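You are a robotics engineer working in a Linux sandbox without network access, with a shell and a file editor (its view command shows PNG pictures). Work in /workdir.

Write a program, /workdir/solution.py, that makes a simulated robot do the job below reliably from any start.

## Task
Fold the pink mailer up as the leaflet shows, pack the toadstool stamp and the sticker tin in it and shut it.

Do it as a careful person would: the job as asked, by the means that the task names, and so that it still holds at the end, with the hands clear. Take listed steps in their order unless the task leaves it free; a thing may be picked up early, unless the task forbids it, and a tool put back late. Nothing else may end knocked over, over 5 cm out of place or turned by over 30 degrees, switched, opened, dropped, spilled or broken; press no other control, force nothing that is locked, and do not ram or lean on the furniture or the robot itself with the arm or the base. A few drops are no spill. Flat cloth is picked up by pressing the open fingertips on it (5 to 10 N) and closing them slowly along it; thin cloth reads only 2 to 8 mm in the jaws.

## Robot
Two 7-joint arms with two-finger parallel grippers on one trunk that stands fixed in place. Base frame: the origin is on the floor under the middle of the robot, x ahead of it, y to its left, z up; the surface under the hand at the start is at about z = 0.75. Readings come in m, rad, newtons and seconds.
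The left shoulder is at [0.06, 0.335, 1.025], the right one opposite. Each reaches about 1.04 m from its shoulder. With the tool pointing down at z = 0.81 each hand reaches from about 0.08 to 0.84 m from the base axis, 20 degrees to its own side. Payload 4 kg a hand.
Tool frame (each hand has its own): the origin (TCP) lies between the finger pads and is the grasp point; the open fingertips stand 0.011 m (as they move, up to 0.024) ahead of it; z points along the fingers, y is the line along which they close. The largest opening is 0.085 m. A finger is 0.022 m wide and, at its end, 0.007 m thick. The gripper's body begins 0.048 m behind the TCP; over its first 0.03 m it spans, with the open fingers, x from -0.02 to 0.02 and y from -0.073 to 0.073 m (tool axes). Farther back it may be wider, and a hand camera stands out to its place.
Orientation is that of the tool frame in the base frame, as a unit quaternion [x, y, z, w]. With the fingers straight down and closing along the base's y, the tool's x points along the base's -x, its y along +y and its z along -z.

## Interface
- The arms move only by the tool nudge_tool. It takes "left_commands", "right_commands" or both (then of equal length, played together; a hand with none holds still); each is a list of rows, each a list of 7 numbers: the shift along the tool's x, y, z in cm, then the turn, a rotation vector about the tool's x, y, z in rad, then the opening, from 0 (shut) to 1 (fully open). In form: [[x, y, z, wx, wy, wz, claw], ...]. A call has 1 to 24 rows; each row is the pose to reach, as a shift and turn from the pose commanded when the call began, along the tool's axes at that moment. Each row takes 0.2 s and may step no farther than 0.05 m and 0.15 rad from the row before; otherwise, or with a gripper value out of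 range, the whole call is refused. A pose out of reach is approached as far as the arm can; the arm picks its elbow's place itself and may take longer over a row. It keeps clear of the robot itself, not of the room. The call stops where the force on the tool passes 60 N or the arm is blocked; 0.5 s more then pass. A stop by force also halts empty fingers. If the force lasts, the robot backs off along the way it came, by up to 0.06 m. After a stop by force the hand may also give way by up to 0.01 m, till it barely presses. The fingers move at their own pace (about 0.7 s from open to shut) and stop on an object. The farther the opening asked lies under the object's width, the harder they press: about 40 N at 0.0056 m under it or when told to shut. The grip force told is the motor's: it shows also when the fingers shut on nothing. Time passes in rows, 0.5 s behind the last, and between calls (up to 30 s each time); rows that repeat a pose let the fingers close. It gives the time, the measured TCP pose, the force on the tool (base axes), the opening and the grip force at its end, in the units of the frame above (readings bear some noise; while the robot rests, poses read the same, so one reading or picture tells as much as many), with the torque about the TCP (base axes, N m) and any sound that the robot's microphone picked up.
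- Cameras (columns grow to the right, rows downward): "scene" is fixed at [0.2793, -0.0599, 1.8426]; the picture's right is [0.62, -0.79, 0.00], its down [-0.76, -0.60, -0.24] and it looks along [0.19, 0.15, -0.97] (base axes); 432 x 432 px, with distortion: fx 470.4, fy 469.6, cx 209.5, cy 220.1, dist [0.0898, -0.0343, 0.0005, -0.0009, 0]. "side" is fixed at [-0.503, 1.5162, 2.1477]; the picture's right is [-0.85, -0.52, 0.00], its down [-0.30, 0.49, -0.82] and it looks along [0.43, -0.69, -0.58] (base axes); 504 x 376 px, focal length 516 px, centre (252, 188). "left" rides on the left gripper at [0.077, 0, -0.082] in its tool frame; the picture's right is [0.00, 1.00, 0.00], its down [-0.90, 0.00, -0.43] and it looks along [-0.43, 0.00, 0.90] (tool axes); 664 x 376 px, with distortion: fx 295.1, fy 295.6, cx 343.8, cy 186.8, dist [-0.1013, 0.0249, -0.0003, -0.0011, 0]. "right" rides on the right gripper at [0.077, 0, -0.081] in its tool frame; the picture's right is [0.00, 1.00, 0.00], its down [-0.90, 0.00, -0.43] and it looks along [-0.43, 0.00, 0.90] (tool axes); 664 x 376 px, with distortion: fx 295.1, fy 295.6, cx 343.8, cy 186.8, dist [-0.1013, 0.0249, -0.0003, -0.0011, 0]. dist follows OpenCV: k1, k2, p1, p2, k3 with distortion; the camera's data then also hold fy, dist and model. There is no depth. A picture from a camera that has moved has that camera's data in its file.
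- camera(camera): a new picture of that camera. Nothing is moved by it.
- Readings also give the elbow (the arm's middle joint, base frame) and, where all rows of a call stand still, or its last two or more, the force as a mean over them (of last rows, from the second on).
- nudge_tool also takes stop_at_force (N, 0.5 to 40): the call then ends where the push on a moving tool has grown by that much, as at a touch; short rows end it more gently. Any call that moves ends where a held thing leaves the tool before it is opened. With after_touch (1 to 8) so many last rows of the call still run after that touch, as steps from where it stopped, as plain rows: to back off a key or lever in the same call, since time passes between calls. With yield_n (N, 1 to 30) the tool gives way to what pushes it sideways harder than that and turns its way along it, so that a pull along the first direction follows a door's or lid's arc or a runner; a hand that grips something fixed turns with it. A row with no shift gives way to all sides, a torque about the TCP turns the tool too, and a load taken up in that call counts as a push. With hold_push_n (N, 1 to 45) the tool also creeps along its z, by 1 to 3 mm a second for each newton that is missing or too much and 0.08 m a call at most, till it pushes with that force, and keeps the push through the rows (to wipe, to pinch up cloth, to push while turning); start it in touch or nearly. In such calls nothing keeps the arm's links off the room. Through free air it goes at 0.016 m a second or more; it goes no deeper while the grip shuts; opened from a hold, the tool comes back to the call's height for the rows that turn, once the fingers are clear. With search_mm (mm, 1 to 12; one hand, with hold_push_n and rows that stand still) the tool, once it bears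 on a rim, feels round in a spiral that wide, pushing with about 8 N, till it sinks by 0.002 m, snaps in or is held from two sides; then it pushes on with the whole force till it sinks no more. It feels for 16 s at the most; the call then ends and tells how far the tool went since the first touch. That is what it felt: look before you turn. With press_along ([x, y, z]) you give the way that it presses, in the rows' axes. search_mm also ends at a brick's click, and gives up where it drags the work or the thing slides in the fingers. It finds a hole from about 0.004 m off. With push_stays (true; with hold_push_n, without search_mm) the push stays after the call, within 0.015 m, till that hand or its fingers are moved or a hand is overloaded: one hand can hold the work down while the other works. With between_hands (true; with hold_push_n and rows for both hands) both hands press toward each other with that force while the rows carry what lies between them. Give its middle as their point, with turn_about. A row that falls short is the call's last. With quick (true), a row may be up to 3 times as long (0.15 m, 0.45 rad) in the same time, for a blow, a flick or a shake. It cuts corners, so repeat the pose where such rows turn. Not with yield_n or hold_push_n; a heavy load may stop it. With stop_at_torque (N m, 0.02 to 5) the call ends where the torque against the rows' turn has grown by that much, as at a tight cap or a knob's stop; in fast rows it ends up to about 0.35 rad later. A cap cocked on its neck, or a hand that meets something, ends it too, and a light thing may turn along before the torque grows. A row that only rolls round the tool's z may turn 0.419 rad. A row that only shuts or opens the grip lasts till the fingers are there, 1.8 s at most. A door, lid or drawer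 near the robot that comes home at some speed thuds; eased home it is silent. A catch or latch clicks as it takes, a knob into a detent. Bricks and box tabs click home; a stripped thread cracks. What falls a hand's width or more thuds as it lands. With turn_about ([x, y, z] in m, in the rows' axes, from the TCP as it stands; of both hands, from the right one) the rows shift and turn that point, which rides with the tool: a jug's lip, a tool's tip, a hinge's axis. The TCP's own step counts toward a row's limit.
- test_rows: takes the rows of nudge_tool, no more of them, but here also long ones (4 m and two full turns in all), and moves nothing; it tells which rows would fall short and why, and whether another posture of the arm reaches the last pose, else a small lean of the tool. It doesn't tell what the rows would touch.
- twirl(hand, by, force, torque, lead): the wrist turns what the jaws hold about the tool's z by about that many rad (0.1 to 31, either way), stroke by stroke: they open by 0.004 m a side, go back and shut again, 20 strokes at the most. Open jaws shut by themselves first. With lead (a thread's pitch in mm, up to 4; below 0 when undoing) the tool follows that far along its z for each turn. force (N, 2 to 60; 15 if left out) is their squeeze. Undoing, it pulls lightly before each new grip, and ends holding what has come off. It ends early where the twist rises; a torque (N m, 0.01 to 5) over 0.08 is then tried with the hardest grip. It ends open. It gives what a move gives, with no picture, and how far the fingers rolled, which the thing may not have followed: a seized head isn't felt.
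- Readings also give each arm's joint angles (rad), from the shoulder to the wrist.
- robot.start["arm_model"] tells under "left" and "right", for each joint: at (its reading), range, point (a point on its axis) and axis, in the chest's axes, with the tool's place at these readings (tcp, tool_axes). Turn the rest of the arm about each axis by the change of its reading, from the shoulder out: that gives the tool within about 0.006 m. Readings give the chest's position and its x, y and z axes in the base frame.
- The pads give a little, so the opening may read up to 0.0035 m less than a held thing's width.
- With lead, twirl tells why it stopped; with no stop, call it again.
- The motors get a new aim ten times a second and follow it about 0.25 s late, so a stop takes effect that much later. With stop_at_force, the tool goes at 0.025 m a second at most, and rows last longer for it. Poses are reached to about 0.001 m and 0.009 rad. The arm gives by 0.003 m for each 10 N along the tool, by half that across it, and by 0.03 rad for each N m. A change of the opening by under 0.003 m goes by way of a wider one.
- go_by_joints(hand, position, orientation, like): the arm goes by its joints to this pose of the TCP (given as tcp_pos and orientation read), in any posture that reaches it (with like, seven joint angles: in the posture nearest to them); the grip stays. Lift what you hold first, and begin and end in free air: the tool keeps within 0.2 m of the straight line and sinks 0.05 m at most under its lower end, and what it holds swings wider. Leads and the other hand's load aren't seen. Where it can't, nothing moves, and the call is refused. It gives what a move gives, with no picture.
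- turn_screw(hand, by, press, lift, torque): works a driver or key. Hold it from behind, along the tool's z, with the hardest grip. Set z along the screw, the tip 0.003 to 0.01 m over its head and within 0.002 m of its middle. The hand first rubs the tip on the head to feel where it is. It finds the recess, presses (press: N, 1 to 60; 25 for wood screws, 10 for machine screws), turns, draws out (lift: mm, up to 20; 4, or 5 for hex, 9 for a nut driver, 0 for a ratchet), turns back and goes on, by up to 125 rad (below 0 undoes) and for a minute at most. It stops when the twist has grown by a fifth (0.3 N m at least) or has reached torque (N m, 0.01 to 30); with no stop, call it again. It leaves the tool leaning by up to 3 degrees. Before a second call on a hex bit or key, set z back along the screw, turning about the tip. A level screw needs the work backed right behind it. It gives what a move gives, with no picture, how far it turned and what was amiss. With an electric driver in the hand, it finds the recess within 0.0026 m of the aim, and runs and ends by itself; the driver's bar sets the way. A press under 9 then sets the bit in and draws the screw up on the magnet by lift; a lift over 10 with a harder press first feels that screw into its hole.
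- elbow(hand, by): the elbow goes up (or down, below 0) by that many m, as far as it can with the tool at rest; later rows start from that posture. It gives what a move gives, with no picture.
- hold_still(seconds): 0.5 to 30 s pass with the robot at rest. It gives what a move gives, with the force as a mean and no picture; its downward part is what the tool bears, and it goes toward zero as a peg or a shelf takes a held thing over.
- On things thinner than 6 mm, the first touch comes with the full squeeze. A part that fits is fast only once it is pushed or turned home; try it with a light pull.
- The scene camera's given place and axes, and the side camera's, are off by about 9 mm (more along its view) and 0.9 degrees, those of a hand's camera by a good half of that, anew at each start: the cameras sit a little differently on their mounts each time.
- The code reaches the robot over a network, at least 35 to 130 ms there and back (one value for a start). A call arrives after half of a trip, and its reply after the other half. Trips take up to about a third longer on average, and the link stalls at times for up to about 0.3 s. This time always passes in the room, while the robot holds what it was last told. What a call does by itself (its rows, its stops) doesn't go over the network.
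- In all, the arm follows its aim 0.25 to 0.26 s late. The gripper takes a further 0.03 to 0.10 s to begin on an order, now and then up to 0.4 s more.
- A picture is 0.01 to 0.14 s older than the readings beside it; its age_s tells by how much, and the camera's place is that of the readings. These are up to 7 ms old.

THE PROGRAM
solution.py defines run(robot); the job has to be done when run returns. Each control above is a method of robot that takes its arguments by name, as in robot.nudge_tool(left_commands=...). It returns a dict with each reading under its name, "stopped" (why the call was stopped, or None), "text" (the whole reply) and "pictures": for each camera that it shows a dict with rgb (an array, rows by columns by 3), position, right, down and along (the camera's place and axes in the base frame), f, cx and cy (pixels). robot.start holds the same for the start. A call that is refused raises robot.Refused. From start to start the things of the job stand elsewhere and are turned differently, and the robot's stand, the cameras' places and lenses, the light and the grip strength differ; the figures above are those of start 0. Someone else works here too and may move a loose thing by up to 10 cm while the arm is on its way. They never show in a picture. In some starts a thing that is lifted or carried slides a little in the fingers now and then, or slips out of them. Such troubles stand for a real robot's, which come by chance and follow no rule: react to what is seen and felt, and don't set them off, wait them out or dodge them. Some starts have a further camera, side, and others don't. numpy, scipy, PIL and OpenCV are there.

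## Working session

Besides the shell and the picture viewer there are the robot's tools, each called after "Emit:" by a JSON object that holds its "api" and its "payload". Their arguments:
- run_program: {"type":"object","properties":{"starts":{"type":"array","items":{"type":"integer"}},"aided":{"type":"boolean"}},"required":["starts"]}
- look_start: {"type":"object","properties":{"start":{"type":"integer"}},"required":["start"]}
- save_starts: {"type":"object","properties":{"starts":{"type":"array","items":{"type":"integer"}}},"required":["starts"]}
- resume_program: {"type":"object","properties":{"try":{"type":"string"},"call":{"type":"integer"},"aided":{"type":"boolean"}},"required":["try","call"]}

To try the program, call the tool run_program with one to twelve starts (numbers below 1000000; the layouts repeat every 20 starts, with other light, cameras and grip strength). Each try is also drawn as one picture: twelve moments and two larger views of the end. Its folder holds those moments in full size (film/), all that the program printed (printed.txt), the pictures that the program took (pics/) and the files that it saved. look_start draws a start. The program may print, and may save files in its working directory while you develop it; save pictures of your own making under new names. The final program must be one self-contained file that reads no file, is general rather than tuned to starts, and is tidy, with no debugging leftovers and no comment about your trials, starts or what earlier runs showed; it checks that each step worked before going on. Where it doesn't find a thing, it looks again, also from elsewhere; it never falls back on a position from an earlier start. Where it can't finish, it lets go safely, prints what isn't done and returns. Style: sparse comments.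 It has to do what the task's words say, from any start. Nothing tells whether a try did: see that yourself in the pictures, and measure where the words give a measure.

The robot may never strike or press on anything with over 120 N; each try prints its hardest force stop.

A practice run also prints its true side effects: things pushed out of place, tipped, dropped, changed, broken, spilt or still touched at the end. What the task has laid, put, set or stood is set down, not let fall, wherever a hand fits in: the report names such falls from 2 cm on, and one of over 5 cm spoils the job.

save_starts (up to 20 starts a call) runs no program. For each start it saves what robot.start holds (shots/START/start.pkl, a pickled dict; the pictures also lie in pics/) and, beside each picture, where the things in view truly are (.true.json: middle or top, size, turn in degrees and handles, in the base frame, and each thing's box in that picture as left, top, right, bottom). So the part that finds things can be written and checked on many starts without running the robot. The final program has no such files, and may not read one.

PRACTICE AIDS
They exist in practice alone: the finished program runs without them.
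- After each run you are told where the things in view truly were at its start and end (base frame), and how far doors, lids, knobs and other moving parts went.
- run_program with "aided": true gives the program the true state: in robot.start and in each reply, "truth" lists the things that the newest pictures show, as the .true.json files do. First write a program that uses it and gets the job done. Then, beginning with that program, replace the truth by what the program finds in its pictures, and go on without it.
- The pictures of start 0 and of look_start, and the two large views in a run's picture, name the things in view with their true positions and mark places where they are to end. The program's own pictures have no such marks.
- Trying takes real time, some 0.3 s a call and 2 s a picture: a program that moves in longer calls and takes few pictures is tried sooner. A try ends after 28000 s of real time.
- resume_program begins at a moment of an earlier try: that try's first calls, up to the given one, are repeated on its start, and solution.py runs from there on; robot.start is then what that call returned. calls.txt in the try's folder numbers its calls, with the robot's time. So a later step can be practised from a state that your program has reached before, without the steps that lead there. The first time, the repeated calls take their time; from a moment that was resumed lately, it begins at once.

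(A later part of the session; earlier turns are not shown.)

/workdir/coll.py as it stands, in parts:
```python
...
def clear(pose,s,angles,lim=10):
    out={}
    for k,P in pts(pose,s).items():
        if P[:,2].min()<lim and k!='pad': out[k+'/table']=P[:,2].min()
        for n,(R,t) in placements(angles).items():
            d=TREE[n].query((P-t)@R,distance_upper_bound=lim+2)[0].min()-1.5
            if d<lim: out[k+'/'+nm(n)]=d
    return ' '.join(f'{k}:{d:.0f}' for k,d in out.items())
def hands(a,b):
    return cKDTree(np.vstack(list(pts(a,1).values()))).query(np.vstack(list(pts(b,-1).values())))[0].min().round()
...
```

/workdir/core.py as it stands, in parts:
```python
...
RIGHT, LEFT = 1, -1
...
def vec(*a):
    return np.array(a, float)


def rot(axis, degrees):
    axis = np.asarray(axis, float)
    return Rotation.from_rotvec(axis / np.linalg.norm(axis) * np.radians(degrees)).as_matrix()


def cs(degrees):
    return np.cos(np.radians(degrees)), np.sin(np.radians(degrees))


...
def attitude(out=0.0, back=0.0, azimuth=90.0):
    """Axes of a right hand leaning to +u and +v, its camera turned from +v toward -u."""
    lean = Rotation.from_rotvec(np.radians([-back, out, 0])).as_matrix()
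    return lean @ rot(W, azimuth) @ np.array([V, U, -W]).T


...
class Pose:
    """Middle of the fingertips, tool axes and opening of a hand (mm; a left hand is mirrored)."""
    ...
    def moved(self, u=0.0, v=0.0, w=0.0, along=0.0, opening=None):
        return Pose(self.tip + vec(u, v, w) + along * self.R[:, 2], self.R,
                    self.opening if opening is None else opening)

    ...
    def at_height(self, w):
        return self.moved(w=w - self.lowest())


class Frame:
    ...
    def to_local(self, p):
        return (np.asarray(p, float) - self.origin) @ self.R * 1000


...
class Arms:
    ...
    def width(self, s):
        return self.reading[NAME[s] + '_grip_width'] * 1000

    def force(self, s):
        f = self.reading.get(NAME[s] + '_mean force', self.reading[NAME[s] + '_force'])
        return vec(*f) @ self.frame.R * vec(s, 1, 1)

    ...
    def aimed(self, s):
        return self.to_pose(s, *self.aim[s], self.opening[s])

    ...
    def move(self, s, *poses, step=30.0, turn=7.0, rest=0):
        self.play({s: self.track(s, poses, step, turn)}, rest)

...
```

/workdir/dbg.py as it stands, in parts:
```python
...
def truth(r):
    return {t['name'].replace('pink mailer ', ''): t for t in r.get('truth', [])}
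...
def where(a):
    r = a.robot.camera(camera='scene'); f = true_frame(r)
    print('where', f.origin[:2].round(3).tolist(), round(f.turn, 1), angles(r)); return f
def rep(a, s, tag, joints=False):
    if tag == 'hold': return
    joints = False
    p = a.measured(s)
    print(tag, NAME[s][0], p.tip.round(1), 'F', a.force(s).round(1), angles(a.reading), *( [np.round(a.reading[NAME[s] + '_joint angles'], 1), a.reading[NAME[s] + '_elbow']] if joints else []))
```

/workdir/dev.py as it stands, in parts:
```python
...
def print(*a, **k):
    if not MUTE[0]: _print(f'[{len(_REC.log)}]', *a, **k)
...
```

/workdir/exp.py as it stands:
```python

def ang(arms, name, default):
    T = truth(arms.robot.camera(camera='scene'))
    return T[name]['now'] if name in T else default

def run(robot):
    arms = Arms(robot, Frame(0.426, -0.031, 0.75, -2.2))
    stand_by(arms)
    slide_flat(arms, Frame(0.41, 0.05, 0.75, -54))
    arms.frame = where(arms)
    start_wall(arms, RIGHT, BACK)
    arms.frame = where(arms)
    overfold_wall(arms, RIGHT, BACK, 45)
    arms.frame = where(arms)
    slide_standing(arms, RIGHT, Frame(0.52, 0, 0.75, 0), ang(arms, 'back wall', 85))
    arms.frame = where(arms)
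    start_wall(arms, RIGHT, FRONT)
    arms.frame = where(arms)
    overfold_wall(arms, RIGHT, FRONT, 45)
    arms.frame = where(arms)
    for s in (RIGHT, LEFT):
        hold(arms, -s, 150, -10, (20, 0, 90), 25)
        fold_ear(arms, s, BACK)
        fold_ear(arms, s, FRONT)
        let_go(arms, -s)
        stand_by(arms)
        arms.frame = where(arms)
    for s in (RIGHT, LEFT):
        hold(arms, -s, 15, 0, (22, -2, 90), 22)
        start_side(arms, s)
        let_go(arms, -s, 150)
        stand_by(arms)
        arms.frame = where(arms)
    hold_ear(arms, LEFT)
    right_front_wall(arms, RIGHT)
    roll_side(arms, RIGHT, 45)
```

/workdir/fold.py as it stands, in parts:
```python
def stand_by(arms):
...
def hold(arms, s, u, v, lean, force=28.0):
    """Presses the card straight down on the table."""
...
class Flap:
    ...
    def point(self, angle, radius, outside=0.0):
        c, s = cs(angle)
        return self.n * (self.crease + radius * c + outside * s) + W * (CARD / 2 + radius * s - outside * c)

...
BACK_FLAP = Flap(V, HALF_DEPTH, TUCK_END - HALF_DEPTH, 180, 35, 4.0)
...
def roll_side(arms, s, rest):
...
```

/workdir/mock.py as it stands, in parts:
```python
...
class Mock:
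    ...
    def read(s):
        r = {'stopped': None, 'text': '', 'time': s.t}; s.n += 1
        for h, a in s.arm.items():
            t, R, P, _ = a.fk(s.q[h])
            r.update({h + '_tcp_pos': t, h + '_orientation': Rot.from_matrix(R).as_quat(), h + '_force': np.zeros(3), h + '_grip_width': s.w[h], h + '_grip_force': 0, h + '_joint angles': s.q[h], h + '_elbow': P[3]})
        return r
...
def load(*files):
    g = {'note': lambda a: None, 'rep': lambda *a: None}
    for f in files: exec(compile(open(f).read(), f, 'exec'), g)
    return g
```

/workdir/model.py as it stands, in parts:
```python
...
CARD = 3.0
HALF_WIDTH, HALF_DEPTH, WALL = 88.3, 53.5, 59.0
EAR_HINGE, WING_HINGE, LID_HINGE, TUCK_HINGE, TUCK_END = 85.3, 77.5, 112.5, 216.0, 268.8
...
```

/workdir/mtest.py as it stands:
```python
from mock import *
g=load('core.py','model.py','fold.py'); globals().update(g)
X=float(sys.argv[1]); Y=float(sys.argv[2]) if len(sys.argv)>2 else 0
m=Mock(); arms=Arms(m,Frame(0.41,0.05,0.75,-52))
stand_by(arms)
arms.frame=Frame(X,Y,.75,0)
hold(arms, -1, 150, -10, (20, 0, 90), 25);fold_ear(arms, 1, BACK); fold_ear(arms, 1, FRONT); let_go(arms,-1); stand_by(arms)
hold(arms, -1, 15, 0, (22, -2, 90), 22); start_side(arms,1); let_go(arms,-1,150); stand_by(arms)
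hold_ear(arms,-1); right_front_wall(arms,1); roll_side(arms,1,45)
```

Emit:
{"api": "resume_program", "payload": {"try": "022_start5", "call": 79, "aided": true}}

```text
start 5: the program ran to its end; ended at 415 s after 112 calls; force stops 0; side effects: mailer left back ear is still touched; picture: runs/025_start5/film.png
truly, at the start (base frame, m): pink mailer middle [0.426, -0.031, 0.751], turned -92.0 degrees; toadstool stamp middle [0.508, 0.376, 0.759], turned -102.0 degrees; pink mailer inside top [0.43, -0.031, 0.753], turned -92.0 degrees; sticker tin middle [0.428, -0.413, 0.758], turned -43.0 degrees; pink mailer right inner wall middle [0.419, -0.214, 0.751], turned to 0.0 degrees (shut 90.0, open 0.0); pink mailer left inner wall middle [0.433, 0.152, 0.751], turned to 0.0 degrees (shut 90.0, open 0.0); pink mailer left back ear middle [0.512, 0.074, 0.751], turned to 0.0 degrees (shut 90.0, open 0.0); pink mailer left wall top middle [0.432, 0.12, 0.751], turned to 0.0 degrees (shut 90.0, open 0.0); pink mailer right wall top middle [0.42, -0.182, 0.751], turned to 0.0 degrees (shut 90.0, open 0.0); pink mailer left outer wall middle [0.431, 0.087, 0.751], turned to -0.0 degrees (shut 90.0, open 0.0); pink mailer right back ear middle [0.503, -0.142, 0.751], turned to 0.0 degrees (shut 90.0, open 0.0); pink mailer left lid wing middle [0.595, 0.061, 0.751], turned to 0.0 degrees (shut 90.0, open 0.0); pink mailer right outer wall middle [0.421, -0.149, 0.751], turned to -0.0 degrees (shut 90.0, open 0.0); pink mailer right lid wing middle [0.587, -0.136, 0.751], turned to 0.0 degrees (shut 90.0, open 0.0); pink mailer right front ear middle [0.34, -0.136, 0.751], turned to -0.0 degrees (shut 90.0, open 0.0); pink mailer left front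 ear middle [0.349, 0.081, 0.751], turned to -0.0 degrees (shut 90.0, open 0.0)
truly, at the end (base frame, m): pink mailer middle [0.524, -0.005, 0.752], turned -87.0 degrees; toadstool stamp middle [0.508, 0.376, 0.759], turned -102.0 degrees; pink mailer inside top [0.528, -0.005, 0.753], turned -87.0 degrees; sticker tin middle [0.428, -0.413, 0.758], turned -43.0 degrees; pink mailer left back ear middle [0.549, 0.083, 0.78], turned to 87.7 degrees (shut 90.0, open 0.0); pink mailer left outer wall middle [0.517, 0.105, 0.771], turned to 41.1 degrees (shut 90.0, open 0.0); pink mailer left front ear middle [0.486, 0.078, 0.781], turned to 89.9 degrees (shut 90.0, open 0.0); pink mailer left wall top middle [0.515, 0.13, 0.793], turned to 1.2 degrees (shut 90.0, open 0.0); pink mailer left inner wall middle [0.514, 0.153, 0.815], turned to 1.3 degrees (shut 90.0, open 0.0); pink mailer left lid wing middle [0.573, 0.097, 0.863], turned to -0.0 degrees (shut 90.0, open 0.0); pink mailer right lid wing middle [0.585, -0.1, 0.863], turned to 0.0 degrees (shut 90.0, open 0.0); pink mailer right wall top middle [0.529, -0.09, 0.811], turned to 80.7 degrees (shut 90.0, open 0.0); pink mailer back wall middle [0.578, -0.002, 0.781], turned to 88.7 degrees (shut 90.0, open 0.0); pink mailer lid middle [0.579, -0.002, 0.862], turned to 0.6 degrees (shut 90.0, open 0.0); pink mailer tuck flap middle [0.58, -0.002, 0.94], turned to 0.6 degrees (shut 90.0, open 0.0); pink mailer front wall middle [0.468, -0.008, 0.781], turned to 85.6 degrees (shut 90.0, open 0.0)
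truly, parts that move: pink mailer right inner wall turns from 90 (shut) to 0 (open) degrees: 0 at the start, 0 to 99.8 on the way, 98.5 at the end; pink mailer left inner wall turns from 90 (shut) to 0 (open) degrees: 0 at the start, 0 to 8.7 on the way, 1.3 at the end; pink mailer left back ear turns from 90 (shut) to 0 (open) degrees: 0 at the start, -14.2 to 165.7 on the way, 87.7 at the end; pink mailer left wall top turns from 90 (shut) to 0 (open) degrees: 0 at the start, -0.9 to 9.5 on the way, 1.2 at the end; pink mailer right wall top turns from 90 (shut) to 0 (open) degrees: 0 at the start, -0.9 to 98.7 on the way, 80.7 at the end; pink mailer left outer wall turns from 90 (shut) to 0 (open) degrees: -0 at the start, -0 to 87 on the way, 41.1 at the end; pink mailer right back ear turns from 90 (shut) to 0 (open) degrees: 0 at the start, -14.2 to 166 on the way, 89.5 at the end; pink mailer left lid wing turns from 90 (shut) to 0 (open) degrees: 0 at the start, 0 to 0 on the way, -0 at the end
 24.8] F [ 0.3  0.1 -0.1] 522,-4 4 t0 bw=87 fw=81 lbe=88 lfe=90 liw=1 low=41 lwt=1 rbe=89 rfe=90
[171] pressed l [85.7 21.6 24.2] F [ 0.5 -2.   6.8] 523,-4 3 t0 bw=88 fw=81 lbe=88 lfe=90 liw=1 low=41 lwt=1 rbe=89 rfe=90
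[172] pressed l [85.8 21.5 24.1] F [-0.2 -1.1  8.6] 523,-4 3 t0 bw=88 fw=81 lbe=88 lfe=90 liw=1 low=41 lwt=1 rbe=89 rfe=90
[174] poke r [ 40.7 -59.   41.2] F [ 0.6  0.2 -0.1] 526,-6 5 t0 bw=88 fw=89 lbe=86 lfe=90 liw=1 low=41 lwt=1 rbe=89 rfe=90 row=41
[177] 92 r [124.5  -2.2 102.6] F [ 0.3 -0.3 -0.2] 526,-5 5 t1 bw=89 lbe=86 lfe=90 liw=1 low=41 lwt=1 rfe=90 riw=5 row=90 rwt=6
[178] 48 g66 r [90.3 -2.7 89.1] F [ 1.3 -0.8  0.9] 525,-5 4 t1 lbe=87 lfe=90 liw=1 low=41 lwt=1 rbe=90 rfe=90 riw=13 row=90 rwt=36
[179] 72 g66 r [78.8 -3.5 72.7] F [ 1.4 -0.4  1.1] 524,-4 4 t0 lbe=87 lfe=90 liw=1 low=41 lwt=1 rbe=90 rfe=90 riw=13 row=90 rwt=58
[180] 96 g66 r [72.2 -3.3 53.3] F [0.3 0.3 1.2] 524,-4 4 t0 lbe=87 lfe=90 liw=1 low=41 lwt=1 rbe=90 rfe=90 riw=11 row=90 rwt=83
[181] 120 g66 r [74.8 -3.2 34.7] F [-1.3  0.3  1.6] 524,-4 4 t0 fw=86 lbe=87 lfe=90 liw=1 low=41 lwt=1 rbe=90 rfe=90 riw=16 row=90 rwt=98
[182] 144 g66 r [88.1 -2.8 18. ] F [-1.5  0.1  1.3] 525,-4 4 t0 bw=88 lbe=87 lfe=90 liw=1 low=41 lwt=1 rbe=90 rfe=90 riw=44 row=90 rwt=99
[183] shut 33.7 r [80.  -2.6 22. ] F [-1.4  0.1  0.5] 525,-5 5 t0 fw=86 lbe=87 lfe=90 liw=1 low=41 lwt=1 rbe=90 rfe=90 riw=53 row=90 rwt=98
[184] shut 23.6 r [82.  -2.6 21.4] F [-2.4  0.  -0.1] 526,-5 5 t0 fw=86 lbe=86 lfe=90 liw=1 low=41 lwt=1 rbe=89 rfe=89 riw=63 row=89 rwt=98
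[185] shut 19.4 r [83.5 -3.5 23.4] F [-0.7 -2.4  3.7] 525,-5 4 t0 fw=86 lbe=87 lfe=90 liw=1 low=41 lwt=1 rbe=89 rfe=89 riw=81 row=89 rwt=85
[186]   !! heard click, click
[186]   STOP stopped in row 4 (right hand): the held thing left the tool; the commanded pose is now the measured one
[187] shut 10.5 r [85.8 -3.6 21.9] F [ 3.2 -1.2 -1.7] 525,-3 4 t0 fw=86 lbe=88 lfe=90 liw=1 low=41 lwt=1 rbe=90 rfe=90 riw=100 row=90 rwt=81
[188] shut 9.8 r [85.8 -4.5 21.8] F [ 1.6 -3.3  0. ] 525,-3 3 t0 fw=86 lbe=88 lfe=90 liw=1 low=41 lwt=1 rbe=90 rfe=90 riw=100 row=90 rwt=81
[189] down 9.8 r [85.9 -4.6 20.9] F [ 4.1 -5.9  9.5] 525,-3 3 t0 fw=86 lbe=88 lfe=90 liw=1 low=41 lwt=1 rbe=90 rfe=90 riw=100 row=90 rwt=81
[190] open r [78.  -2.5 21.9] F [-0.2 -0.1  0. ] 524,-5 3 t0 fw=86 lbe=88 lfe=90 liw=1 low=41 lwt=1 rbe=90 rfe=89 riw=98 row=90 rwt=81
[191] up r [ 77.7  -3.8 122.4] F [0.7 0.7 0.7] 524,-5 3 t0 bw=89 fw=86 lbe=88 lfe=90 liw=1 low=41 lwt=1 rwt=81
```

```bash
cd /workdir
cut -c1-130 runs/025_start5/printed.txt | head -44; cp fold.py v/fold_025.py
```

```text
[79] where [0.518, -0.002] 1.6 518,-2 2 t0 lbe=-15 lfe=-17 lwt=1 rbe=-15 rfe=-17
[85] start r [125.6  97.1  14.9] F [-0.1  0.4 -0.4] 519,-3 1 t0 bw=82 lbe=-14 lfe=-15 rbe=-14
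[86] 40 r [122.9  42.3  13.8] F [ 1.   0.8 -0.1] 519,-3 1 t0 lbe=-14 lfe=-15 rbe=38 rfe=-15
[87] 100 r [88.  16.6 10.6] F [ 0.7 -0.2  0.1] 519,-3 1 t0 bw=84 lbe=-14 lfe=-15 rbe=100 rfe=-15
[88] 170 r [52.8 36.8 11.4] F [ 0.1 -0.6 -0.1] 519,-3 1 t0 bw=73 fw=85 lbe=-14 lfe=-15 rbe=166 rfe=-15
[90] off r [169.8   3.1  89.1] F [ 0.2 -0.1  0.1] 519,-3 1 t0 lbe=-14 lfe=-15 liw=1 rbe=89 rfe=-15
[92] start r [123.3 -95.5  10.6] F [ 0.7 -0.2  0.6] 519,-3 1 t0 fw=85 lbe=-14 lfe=-15 liw=1 rbe=89 rfe=-15
[93] 40 r [124.  -41.4  11.1] F [ 1.  -0.3  0. ] 519,-3 1 t0 fw=86 lbe=-14 lfe=-15 liw=1 rbe=89 rfe=37
[94] 100 r [ 88.3 -15.5  10. ] F [ 1.2 -0.1  0.4] 519,-3 1 t0 bw=73 fw=86 lbe=-14 lfe=-15 liw=1 rbe=89 rfe=102
[95] 170 r [ 51.7 -36.7   7.7] F [ 0.3  0.5 -0.1] 519,-3 1 t0 bw=73 fw=81 lbe=-14 lfe=-15 liw=1 rbe=89 rfe=172
[96] off r [145.7 -35.1 103. ] F [0.6 0.6 0. ] 519,-3 1 t0 lbe=-14 lfe=-15 liw=1 rbe=89 rfe=90
[101] where [0.519, -0.003] 1.2 519,-3 1 t0 lbe=-14 lfe=-15 rbe=89 rfe=90
[107] start l [125.6  98.4  15.8] F [-0.3  0.1  0.4] 519,-3 1 t0 bw=73 lbe=-14 rbe=89 rfe=90
[108] 40 l [123.5  40.9  14.1] F [ 1.   0.5 -0.2] 519,-3 1 t0 lbe=38 lfe=-15 rbe=89 rfe=90
[109] 100 l [87.9 16.4  9.4] F [ 0.7  0.3 -0.1] 519,-3 1 t0 bw=85 lbe=99 lfe=-15 rbe=89 rfe=90
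[110] 170 l [51.2 35.8 11.1] F [-0.3 -0.4  0.3] 519,-3 1 t0 bw=75 fw=81 lbe=166 lfe=-15 rbe=89 rfe=90
[112] off l [171.5   0.8  88.2] F [ 0.3 -0.4 -0.5] 519,-3 1 t0 lbe=87 lfe=-15 rbe=89 rfe=90 riw=1
[114] start l [123.8 -95.9  10. ] F [ 0.7 -0.2 -0.1] 519,-3 1 t0 fw=81 lbe=87 lfe=-15 rbe=89 rfe=90 riw=1
[115] 40 l [122.8 -40.6  10.3] F [ 1.1 -0.8  0.4] 519,-3 1 t0 fw=83 lbe=87 lfe=39 rbe=89 rfe=90 riw=1
[116] 100 l [ 87.6 -15.3   9.7] F [0.6 0.3 0.3] 519,-3 1 t0 bw=75 fw=85 lbe=87 lfe=102 rbe=89 rfe=90 riw=1
[117] 170 l [ 51.6 -37.6   7. ] F [-0.   0.1  0.4] 519,-3 1 t0 bw=75 fw=81 lbe=87 lfe=172 rbe=89 rfe=90 riw=1
[118] off l [143.2 -33.3 104. ] F [-0.7  0.7 -0.5] 519,-3 1 t0 lbe=87 lfe=90 rbe=89 rfe=90 riw=1
[123] where [0.519, -0.003] 1.0 519,-3 1 t0 lbe=87 lfe=90 rbe=89 rfe=90
[130] down r [233.    0.4  -0.3] F [ 0.3 -0.2  2.1] 519,-4 1 t0 bw=75 fw=81 lbe=87 lfe=90 rbe=89 rfe=90
[131] in 2.4 r [227.5   1.2  -0.3] F [ 5.6 -1.5  4.7] 519,-4 1 t0 bw=75 fw=81 lbe=87 lfe=90 rbe=89 rfe=90
[132] in 1.4 r [227.4   1.2  -0.3] F [ 5.8 -1.4  5.1] 519,-4 1 t0 bw=75 fw=81 lbe=87 lfe=90 rbe=89 rfe=90
[133] in 0.3 r [227.5   1.2  -0.3] F [ 3.5 -0.5  3.1] 519,-4 1 t0 bw=75 fw=81 lbe=87 lfe=90 rbe=89 rfe=90
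[134] yaw r [227.1  -0.5   3.5] F [3.6 0.4 2.8] 519,-3 1 t0 bw=75 fw=81 lbe=87 lfe=90 rbe=89 rfe=90 riw=1 row=2 rwt=1
[137] ramp r [216.3   0.1  10.2] F [1.1 0.4 0.2] 519,-3 1 t0 bw=75 fw=81 lbe=87 lfe=90 rbe=89 rfe=90 riw=4 row=7 rwt=4
[138] up r [174.7  -0.1  67.3] F [ 0.7 -0.2 -0.6] 519,-3 1 t0 bw=75 fw=81 lbe=87 lfe=90 rbe=89 rfe=90 riw=9 row=36 rwt=10
[139] 92 r [ 96.5   0.1 103.5] F [ 0.4 -0.3 -0.2] 519,-3 1 t0 bw=75 fw=81 lbe=87 lfe=90 rbe=89 rfe=90 riw=5 row=87 rwt=6
[140] off r [233.4  -0.9  64.4] F [ 0.3 -0.4  0.6] 519,-3 1 t0 bw=75 fw=81 lbe=87 lfe=90 rbe=89 rfe=90 riw=1 rwt=1
[145] where [0.519, -0.003] 1.0 519,-3 1 t0 lbe=87 lfe=90 rbe=89 rfe=90 riw=1 row=42 rwt=1
[151] down l [232.8   0.6  -0.2] F [-0.4 -0.   1.6] 519,-3 1 t0 bw=75 fw=81 lbe=87 lfe=90 rbe=89 rfe=90 row=42 rwt=1
[152] in 2.4 l [227.2   0.6  -0.4] F [ 4.9 -1.   3.1] 519,-3 1 t0 bw=75 fw=81 lbe=87 lfe=90 rbe=89 rfe=90 row=42 rwt=1
[153] in 1.8 l [227.2   0.6  -0.4] F [ 5.1 -1.2  2.9] 519,-3 1 t0 bw=75 fw=81 lbe=87 lfe=90 rbe=89 rfe=90 row=42 rwt=1
[154] in 1.2 l [227.1   0.6  -0.4] F [ 4.9 -0.7  3. ] 519,-3 1 t0 bw=75 fw=81 lbe=87 lfe=90 rbe=89 rfe=90 row=42 rwt=1
[155] in 0.7 l [227.2   0.7  -0.5] F [ 3.2 -1.5  2.7] 519,-3 1 t0 bw=75 fw=81 lbe=87 lfe=90 rbe=89 rfe=90 row=42 rwt=1
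[156] yaw l [226.7  -1.1   3.7] F [4.5 2.1 0.2] 519,-3 1 t0 bw=75 fw=81 lbe=87 lfe=90 liw=1 low=2 lwt=1 rbe=89 rfe=90 row=42 rwt=1
[159] ramp l [215.8  -0.1  10.8] F [ 0.9 -0.6 -0.1] 519,-3 1 t0 bw=75 fw=81 lbe=87 lfe=90 liw=4 low=7 lwt=4 rbe=89 rfe=90 row=42 r
[160] up l [174.4  -0.3  68.2] F [ 0.9  0.1 -0.2] 519,-3 1 t0 bw=75 fw=81 lbe=87 lfe=90 liw=9 low=37 lwt=10 rbe=89 rfe=90 row=42 r
[161] 92 l [ 96.5   0.2 101.6] F [ 0.7  0.2 -0. ] 519,-3 1 t0 bw=75 fw=81 lbe=88 lfe=90 liw=6 low=87 lwt=6 rbe=89 rfe=90 row=42 rw
[162] off l [234.1   0.6  65. ] F [-1.   1.  -0.2] 519,-3 1 t0 bw=75 fw=81 lbe=87 lfe=90 liw=1 lwt=1 rbe=89 rfe=90 row=42 rwt=1
[167] where [0.519, -0.003] 1.1 519,-3 1 t0 lbe=87 lfe=90 liw=1 low=42 lwt=1 rbe=89 rfe=90 riw=1 row=42 rwt=1
```

View /workdir/runs/025_start5/film.png

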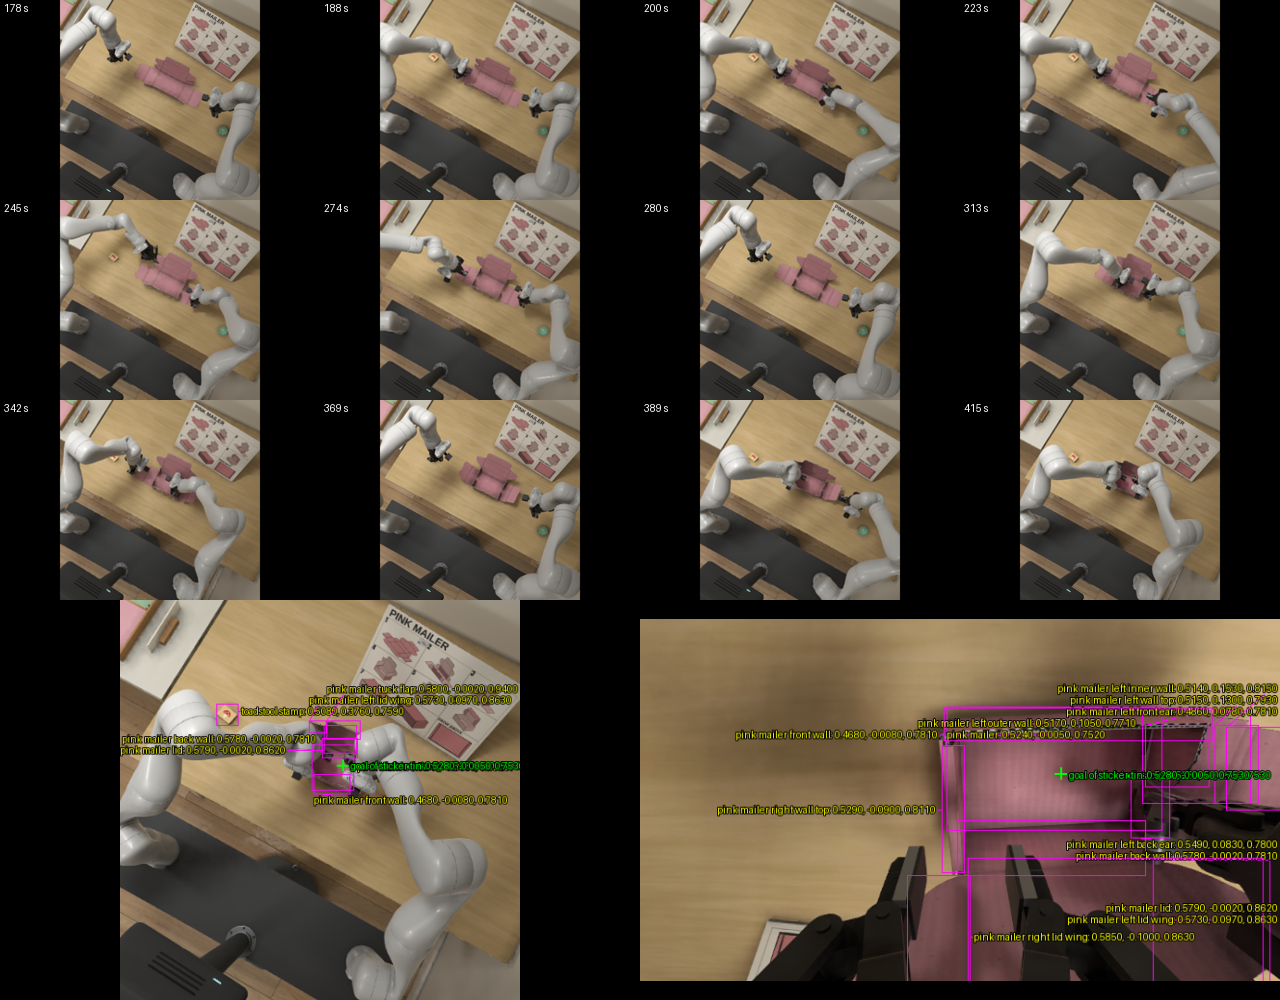

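```bash
cd /workdir
cat > shut.py <<'EOF'


def hold_wall(arms, s, v=-20.0, lean=-10.0):
    """Pinches a finished side wall."""
    grip = Pose((85, v, 32), (0, lean, 180), 36)
    arms.move(s, grip.moved(along=-110), grip)
    arms.move(s, grip.moved(opening=0), rest=4)
    arms.move(s, grip.moved(w=-2.5, opening=0), rest=2); rep(arms, s, f'wall {arms.width(s):.1f}')


def unpinch(arms, s, opening=36.0):
    pose = arms.aimed(s).moved(opening=opening)
    arms.move(s, pose, rest=3)
    arms.move(s, pose.moved(along=-110))


def pick(arms, s, at, direction, width):
    azimuth = (s * direction + 180 - 20) % 180 + 20
    grip = Pose((s * at[0], at[1], 5), rot(W, azimuth - 180) @ attitude(0, -6, 180), width + 28)
    arms.move(s, grip.moved(w=120), grip.moved(w=30))
    arms.move(s, grip, step=10)
    arms.move(s, grip.moved(opening=width - 8), rest=4); rep(arms, s, f'picked {arms.width(s):.1f}')
    arms.move(s, grip.moved(w=110, opening=width - 8))


def pack(arms, s, u, width):
    down = Pose((u, -2, 5 + CARD), (0, -6, 180), width - 8)
    arms.move(s, down.moved(u=60, v=-30, w=100), down.moved(w=90), down.moved(w=15))
    arms.move(s, down.moved(w=-1), step=4, rest=2); rep(arms, s, 'set')
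    arms.move(s, down.moved(opening=width + 6), rest=3); rep(arms, s, 'open')
    arms.move(s, down.moved(w=30, opening=width + 6))


def push_aside(arms, s):
    beside = Pose((-22, -2, 8), (0, -6, 180))
    arms.move(s, arms.aimed(s).moved(opening=0), beside.moved(w=30), beside)
    arms.move(s, beside.moved(u=40), step=8, rest=1); rep(arms, s, 'pushed')
    arms.move(s, beside.moved(u=32), beside.moved(u=32, w=100))


WING_WAY = np.array([(0, 35, 10, 140, 38), (45, 35, -4, 140, 38), (90, 30, -8, 160, 38), (135, 20, -16, 165, 38), (172, 14, -20, 165, 38)])


def at_wing(angle, back_off=0.0):
    *lean, radius = (np.interp(angle, WING_WAY[:, 0], column) for column in WING_WAY.T[1:])
    R = attitude(*lean)
    c, s = cs(angle)
    along, push = vec(c, -s, 0), vec(-s, -c, 0)
    reach = 11 * abs(R[:, 0] @ push) + 7 * abs(R[:, 1] @ push) + CARD / 2 + back_off
    return Pose(vec(WING_HINGE, HALF_DEPTH + 5, 0) + radius * along - reach * push, R).at_height(96)


def fold_wing(arms, s):
    start = at_wing(0, 22)
    arms.move(s, start.moved(along=-90, u=30), start); rep(arms, s, 'start')
    for a, b in ((0, 30), (40, 100), (110, 180)):
        arms.move(s, *[at_wing(x) for x in np.arange(a, b + 1, 10)], rest=2); rep(arms, s, b)
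    arms.move(s, *[at_wing(x) for x in np.arange(160, 69, -15)], at_wing(70).moved(along=-80)); rep(arms, s, 'off')


LID_CREASE = vec(0, HALF_DEPTH, WALL + CARD / 2)
LID = TUCK_HINGE - LID_HINGE


def at_tuck(angle, wall=88.0, opening=0.0):
    crease = BACK_FLAP.point(wall, TUCK_HINGE - HALF_DEPTH)
    turn = rot(U, wall - 90 + angle)
    return Pose(crease + turn @ vec(12, 0, 22), turn @ attitude(40, 0, 90), opening)


def crease_tuck(arms, s):
    grip = at_tuck(0, opening=50)
    arms.move(s, grip.moved(along=-90), grip)
    arms.move(s, at_tuck(0), rest=4); rep(arms, s, f'tuck {arms.width(s):.1f}')
    for a, b in ((6, 30), (36, 60), (66, 90)):
        arms.move(s, *[at_tuck(x) for x in np.arange(a, b + 1, 6)], rest=2); rep(arms, s, b)
    arms.move(s, *[at_tuck(x) for x in np.arange(84, 47, -6)], at_tuck(48, opening=30), rest=3)
    arms.move(s, at_tuck(48, opening=30).moved(along=-80)); rep(arms, s, 'off')


def press_wall(arms, s, force=20.0):
    pose = Pose((93, -15, 0), (14, 0, -90)).at_height(WALL + 2)
    arms.move(s, pose.moved(along=-110), pose.moved(along=-12))
    pose = pose.moved(u=1, w=-force / 3)
    arms.move(s, pose, step=4, rest=3); rep(arms, s, 'press')
    pose = pose.moved(*np.clip((arms.force(s) - force * W) * vec(0.5, 0.5, 0.33), -5, 5))
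    arms.move(s, pose, rest=3); rep(arms, s, 'press')


def astride(lid, tuck, lean, radius):
    """One fingertip on the tuck's face, the other on the lid's; the hand leans back by `lean`."""
    up, out = rot(U, lid) @ W, rot(U, lid) @ V
    crease = LID_CREASE + LID * up
    on_tuck = crease + rot(U, lid + tuck) @ vec(0, CARD / 2, radius)
    across = rot(U, -lean) @ V
    gap = ((crease + out * CARD / 2) - on_tuck) @ out / (across @ out)
    return Pose(on_tuck + across * gap / 2 + 10 * U, (0, lean, -90), gap)
EOF
cat > t1.py <<'EOF'
exec(open('earopt.py').read().split("if __name__")[0]); exec(open('fold.py').read()); exec(open('shut.py').read())
ang={('wall',1):87,('wall',-1):86}
for s in (1,-1): ang.update({('ear',s,1):90,('ear',s,-1):90,('outer',s):90,('top',s):81,('inner',s):99})
H=Pose((85,-20,30),(0,-10,180),10)
print('holder',clear(H,-1,{**ang,('wing',-1):90},12))
for u,o in ((20,46),(15,58)): print('pack',clear(Pose((u,-2,8),(0,-6,180),o),1,ang,10))
for phi in range(0,181,20): print(phi,clear(at_wing(phi),1,{**ang,('wing',1):min(phi,172)},9),hands(at_wing(phi),H))
ang.update({('wing',1):90,('wing',-1):90})
for phi in range(0,91,30): print('tuck',phi,clear(at_tuck(phi),1,{**ang,'tuck':phi},12),hands(at_tuck(phi),H))
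P=Pose((93,-15,0),(14,0,-90)).at_height(61)
ang['wall',1]=90
for a in ((0,40,25,42),(0,70,22,42),(0,105,18,40),(20,106,2,38),(45,108,-15,34),(60,108,-25,32),(72,108,-30,28)):
    p=astride(*a); print(a,p.tip.round(),round(p.opening),clear(p,1,{**ang,'lid':a[0],'tuck':a[1]},6),'|',clear(P,-1,{**ang,'lid':a[0],'tuck':a[1]},8),hands(p,P))
EOF
python3 t1.py
```

```text
holder pad/ear--:3 pad/outer-:0 pad/top-:6 pad/inner-:0 finger/ear--:3 finger/outer-:0 finger/top-:0 finger/inner-:0
pack pad/base:4 finger/ear+-:8 finger/top+:4 finger/inner+:4 link/ear+-:8 link/outer+:8 link/top+:3 link/inner+:3
pack pad/base:4 finger/ear+-:7 finger/outer+:10 finger/top+:3 finger/inner+:3 link/ear+-:9 link/outer+:9 link/top+:4 link/inner+:4
0 pad/wing+:-0 finger/wing+:1 152.0
20 pad/wing+:0 finger/wing+:5 147.0
40 pad/wing+:0 finger/wing+:7 137.0
60 pad/wing+:0 finger/wing+:7 126.0
80 pad/wing+:0 finger/wing+:7 112.0
100 pad/wing+:0 finger/wing+:6 94.0
120 pad/wing+:0 finger/wing+:5 75.0
140 pad/wing+:1 finger/wing+:6 60.0
160 pad/wing+:0 finger/wing+:8 51.0
180 pad/lid:1 pad/wing+:-1 finger/lid:8 finger/wing+:2 link/tuck:8 46.0
tuck 0 pad/tuck:-1 finger/tuck:-1 link/tuck:6 82.0
tuck 30 pad/tuck:-1 finger/tuck:-1 link/tuck:7 46.0
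tuck 60 pad/tuck:-1 finger/tuck:-1 link/tuck:8 40.0
tuck 90 pad/tuck:-1 finger/tuck:-1 link/tuck:8 41.0
(0, 40, 25, 42) [ 10.  41. 191.] 30 pad/tuck:-1 | pad/outer-:3 pad/top-:3 pad/inner-:3 88.0
(0, 70, 22, 42) [ 10.  35. 172.] 44 pad/lid:0 pad/tuck:0 | pad/outer-:3 pad/top-:3 pad/inner-:3 81.0
(0, 105, 18, 40) [ 10.  35. 149.] 43 pad/lid:1 pad/tuck:0 | pad/outer-:3 pad/top-:3 pad/inner-:3 73.0
(20, 106, 2, 38) [ 10.   7. 136.] 41 pad/lid:0 pad/tuck:-0 | pad/wing-:8 pad/outer-:3 pad/top-:3 pad/inner-:3 body/lid:7 64.0
(45, 108, -15, 34) [ 10. -17. 109.] 40 pad/lid:0 pad/tuck:0 | pad/wing-:3 pad/outer-:3 pad/top-:3 pad/inner-:3 64.0
(60, 108, -25, 32) [ 10. -26.  90.] 40 pad/lid:0 pad/tuck:0 | pad/wing-:3 pad/outer-:3 pad/top-:3 pad/inner-:3 62.0
(72, 108, -30, 28) [ 10. -30.  74.] 38 pad/wall-:3 pad/lid:-0 pad/tuck:-0 | pad/lid:7 pad/wing-:3 pad/outer-:3 pad/top-:3 pad/inner-:3 61.0
```

```bash
cd /workdir && python3 - <<'EOF'
s=open('shut.py').read()
s=s.replace("pose = Pose((93, -15, 0), (14, 0, -90)).at_height(WALL + 2)","pose = Pose((93, -15, 61.3), (14, 0, -90))")
s+='''

def shut_lid(arms, s):
    def along(*marks):
        return [astride(*(a + t * (b - a))) for a, b in zip(np.array(marks), np.array(marks[1:])) for t in (0, 0.25, 0.5, 0.75, 1)]
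    start = astride(-2, 30, 20, 42).moved(opening=44)
    arms.move(s, start.moved(along=-80), start); rep(arms, s, 'start')
    marks = [(-2, 30, 20, 42), (0, 70, 20, 42), (2, 106, 16, 40), (25, 108, -2, 38), (48, 110, -16, 34), (60, 110, -25, 32), (72, 108, -30, 27)]
    for a, b in zip(marks, marks[1:]):
        arms.move(s, *along(a, b), rest=2); rep(arms, s, f'{b[:2]} g{arms.width(s):.0f}')
    last = arms.aimed(s)
    finger = last.tip + last.R[:, 1] * np.sign(last.R[1, 1]) * last.opening / 2
    def pressing(lid, lean):
        at = LID_CREASE + rot(U, lid) @ vec(10, CARD / 2, np.linalg.norm((finger - LID_CREASE)[1:]))
        return Pose(at - rot(U, -lean) @ V * 40, (0, lean, -90), 80)
    arms.move(s, pressing(73, -28), step=5, rest=2); rep(arms, s, 'let')
    arms.move(s, pressing(80, -20), pressing(88, -12), step=5, rest=2); rep(arms, s, '88')
    arms.move(s, pressing(88, -12).moved(w=50)); rep(arms, s, 'up')
    top = Pose((10, -36, 62), (0, 0, -90))
    arms.move(s, top.moved(w=50), top.moved(w=25), rest=2)
    arms.move(s, top.moved(w=-4), step=4, rest=3); rep(arms, s, 'home')
    arms.move(s, top.moved(w=80)); rep(arms, s, 'up')
'''
open('shut.py','w').write(s)
s=open('exp.py').read()
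s+='''    unpinch(arms, LEFT, 24)
    stand_by(arms)
    arms.frame = where(arms)
    hold_wall(arms, RIGHT, 0, -4)
    roll_side(arms, LEFT, 45)
    unpinch(arms, RIGHT)
    stand_by(arms)
    for s, name, width, u in ((LEFT, 'toadstool stamp', 40, 15), (RIGHT, 'sticker tin', 52, 13)):
        arms.frame = where(arms)
        T = truth(robot.camera(camera='scene')); print(T[name])
        pick(arms, s, arms.frame.to_local(T[name]['centre']), T[name]['yaw'] - arms.frame.turn if s == LEFT else 120, width)
        pack(arms, s, u, width)
        if s == LEFT: push_aside(arms, s)
        else: arms.move(s, arms.aimed(s).moved(w=80))
        stand_by(arms)
    T = truth(robot.camera(camera='scene')); print([arms.frame.to_local(T[n]['centre']) for n in ('toadstool stamp', 'sticker tin') if n in T])
    for s in (RIGHT, LEFT):
        arms.frame = where(arms)
        hold_wall(arms, -s)
        fold_wing(arms, s)
        unpinch(arms, -s)
        stand_by(arms)
    arms.frame = where(arms)
    hold_wall(arms, LEFT)
    crease_tuck(arms, RIGHT)
    unpinch(arms, LEFT)
    stand_by(arms)
    arms.frame = where(arms)
    press_wall(arms, LEFT)
    shut_lid(arms, RIGHT)
    arms.move(LEFT, arms.aimed(LEFT).moved(w=80))
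    stand_by(arms)
    where(arms); robot.hold_still(seconds=5); where(arms)
'''
open('exp.py','w').write(s)
s=open('mtest.py').read()
s=s.replace("'fold.py'","'fold.py','shut.py'")
s=s[:s.index("hold(arms, -1, 150")]+'''
hold_wall(arms,1,0,-4); unpinch(arms,1); stand_by(arms)
for d in (25,100,195): pick(arms,1,(400,-60),d,52); pack(arms,1,13,52); push_aside(arms,1); stand_by(arms)
hold_wall(arms,-1); fold_wing(arms,1); stand_by(arms); crease_tuck(arms,1); stand_by(arms); press_wall(arms,-1); shut_lid(arms,1)
'''
open('mtest2.py','w').write(s)
EOF
python3 mtest2.py 0.52; python3 -c "
import json;d=json.load(open('shots/5/pics/000_scene.true.json'));print([t for t in (d if isinstance(d,list) else d['things']) if 'stamp' in t['name']])"
```

```text
  40 r pick:20 q7=3.05 ey=0.51
  41 r pick:21 ey=0.51
  42 r pick:22 ey=0.50
  43 r pick:23 q7=3.05 ey=0.51
  44 r pack:28 q7=2.95 ey=0.48
  67 r crease_tuck:76 q6=0.13
  68 r crease_tuck:76 q6=-0.83
  69 r crease_tuck:76 q6=-1.57 q4=2.41
  70 r crease_tuck:77 q6=-1.47 q4=2.41
  71 r crease_tuck:78 q6=-0.42 ey=0.51
  72 r stand_by:5 q6=-0.33 ey=0.51
  79 r shut_lid:104 SHORT q6=2.04 q4=0.23
  80 r shut_lid:104 SHORT q6=2.04 q4=0.28
  81 r shut_lid:107 q6=1.93
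  85 r shut_lid:107 q7=3.02
  86 r shut_lid:107 q7=3.05
  87 r shut_lid:113 q7=3.05 ey=0.10
  88 r shut_lid:114 q7=2.96
[{'name': 'toadstool stamp', 'centre': [0.508, 0.376, 0.759], 'size': [0.052, 0.04, 0.018], 'yaw': -102.0, 'tilt': 0, 'foot_top_z': [0.75, 0.768], 'box': [104, 112, 127, 135]}]
```

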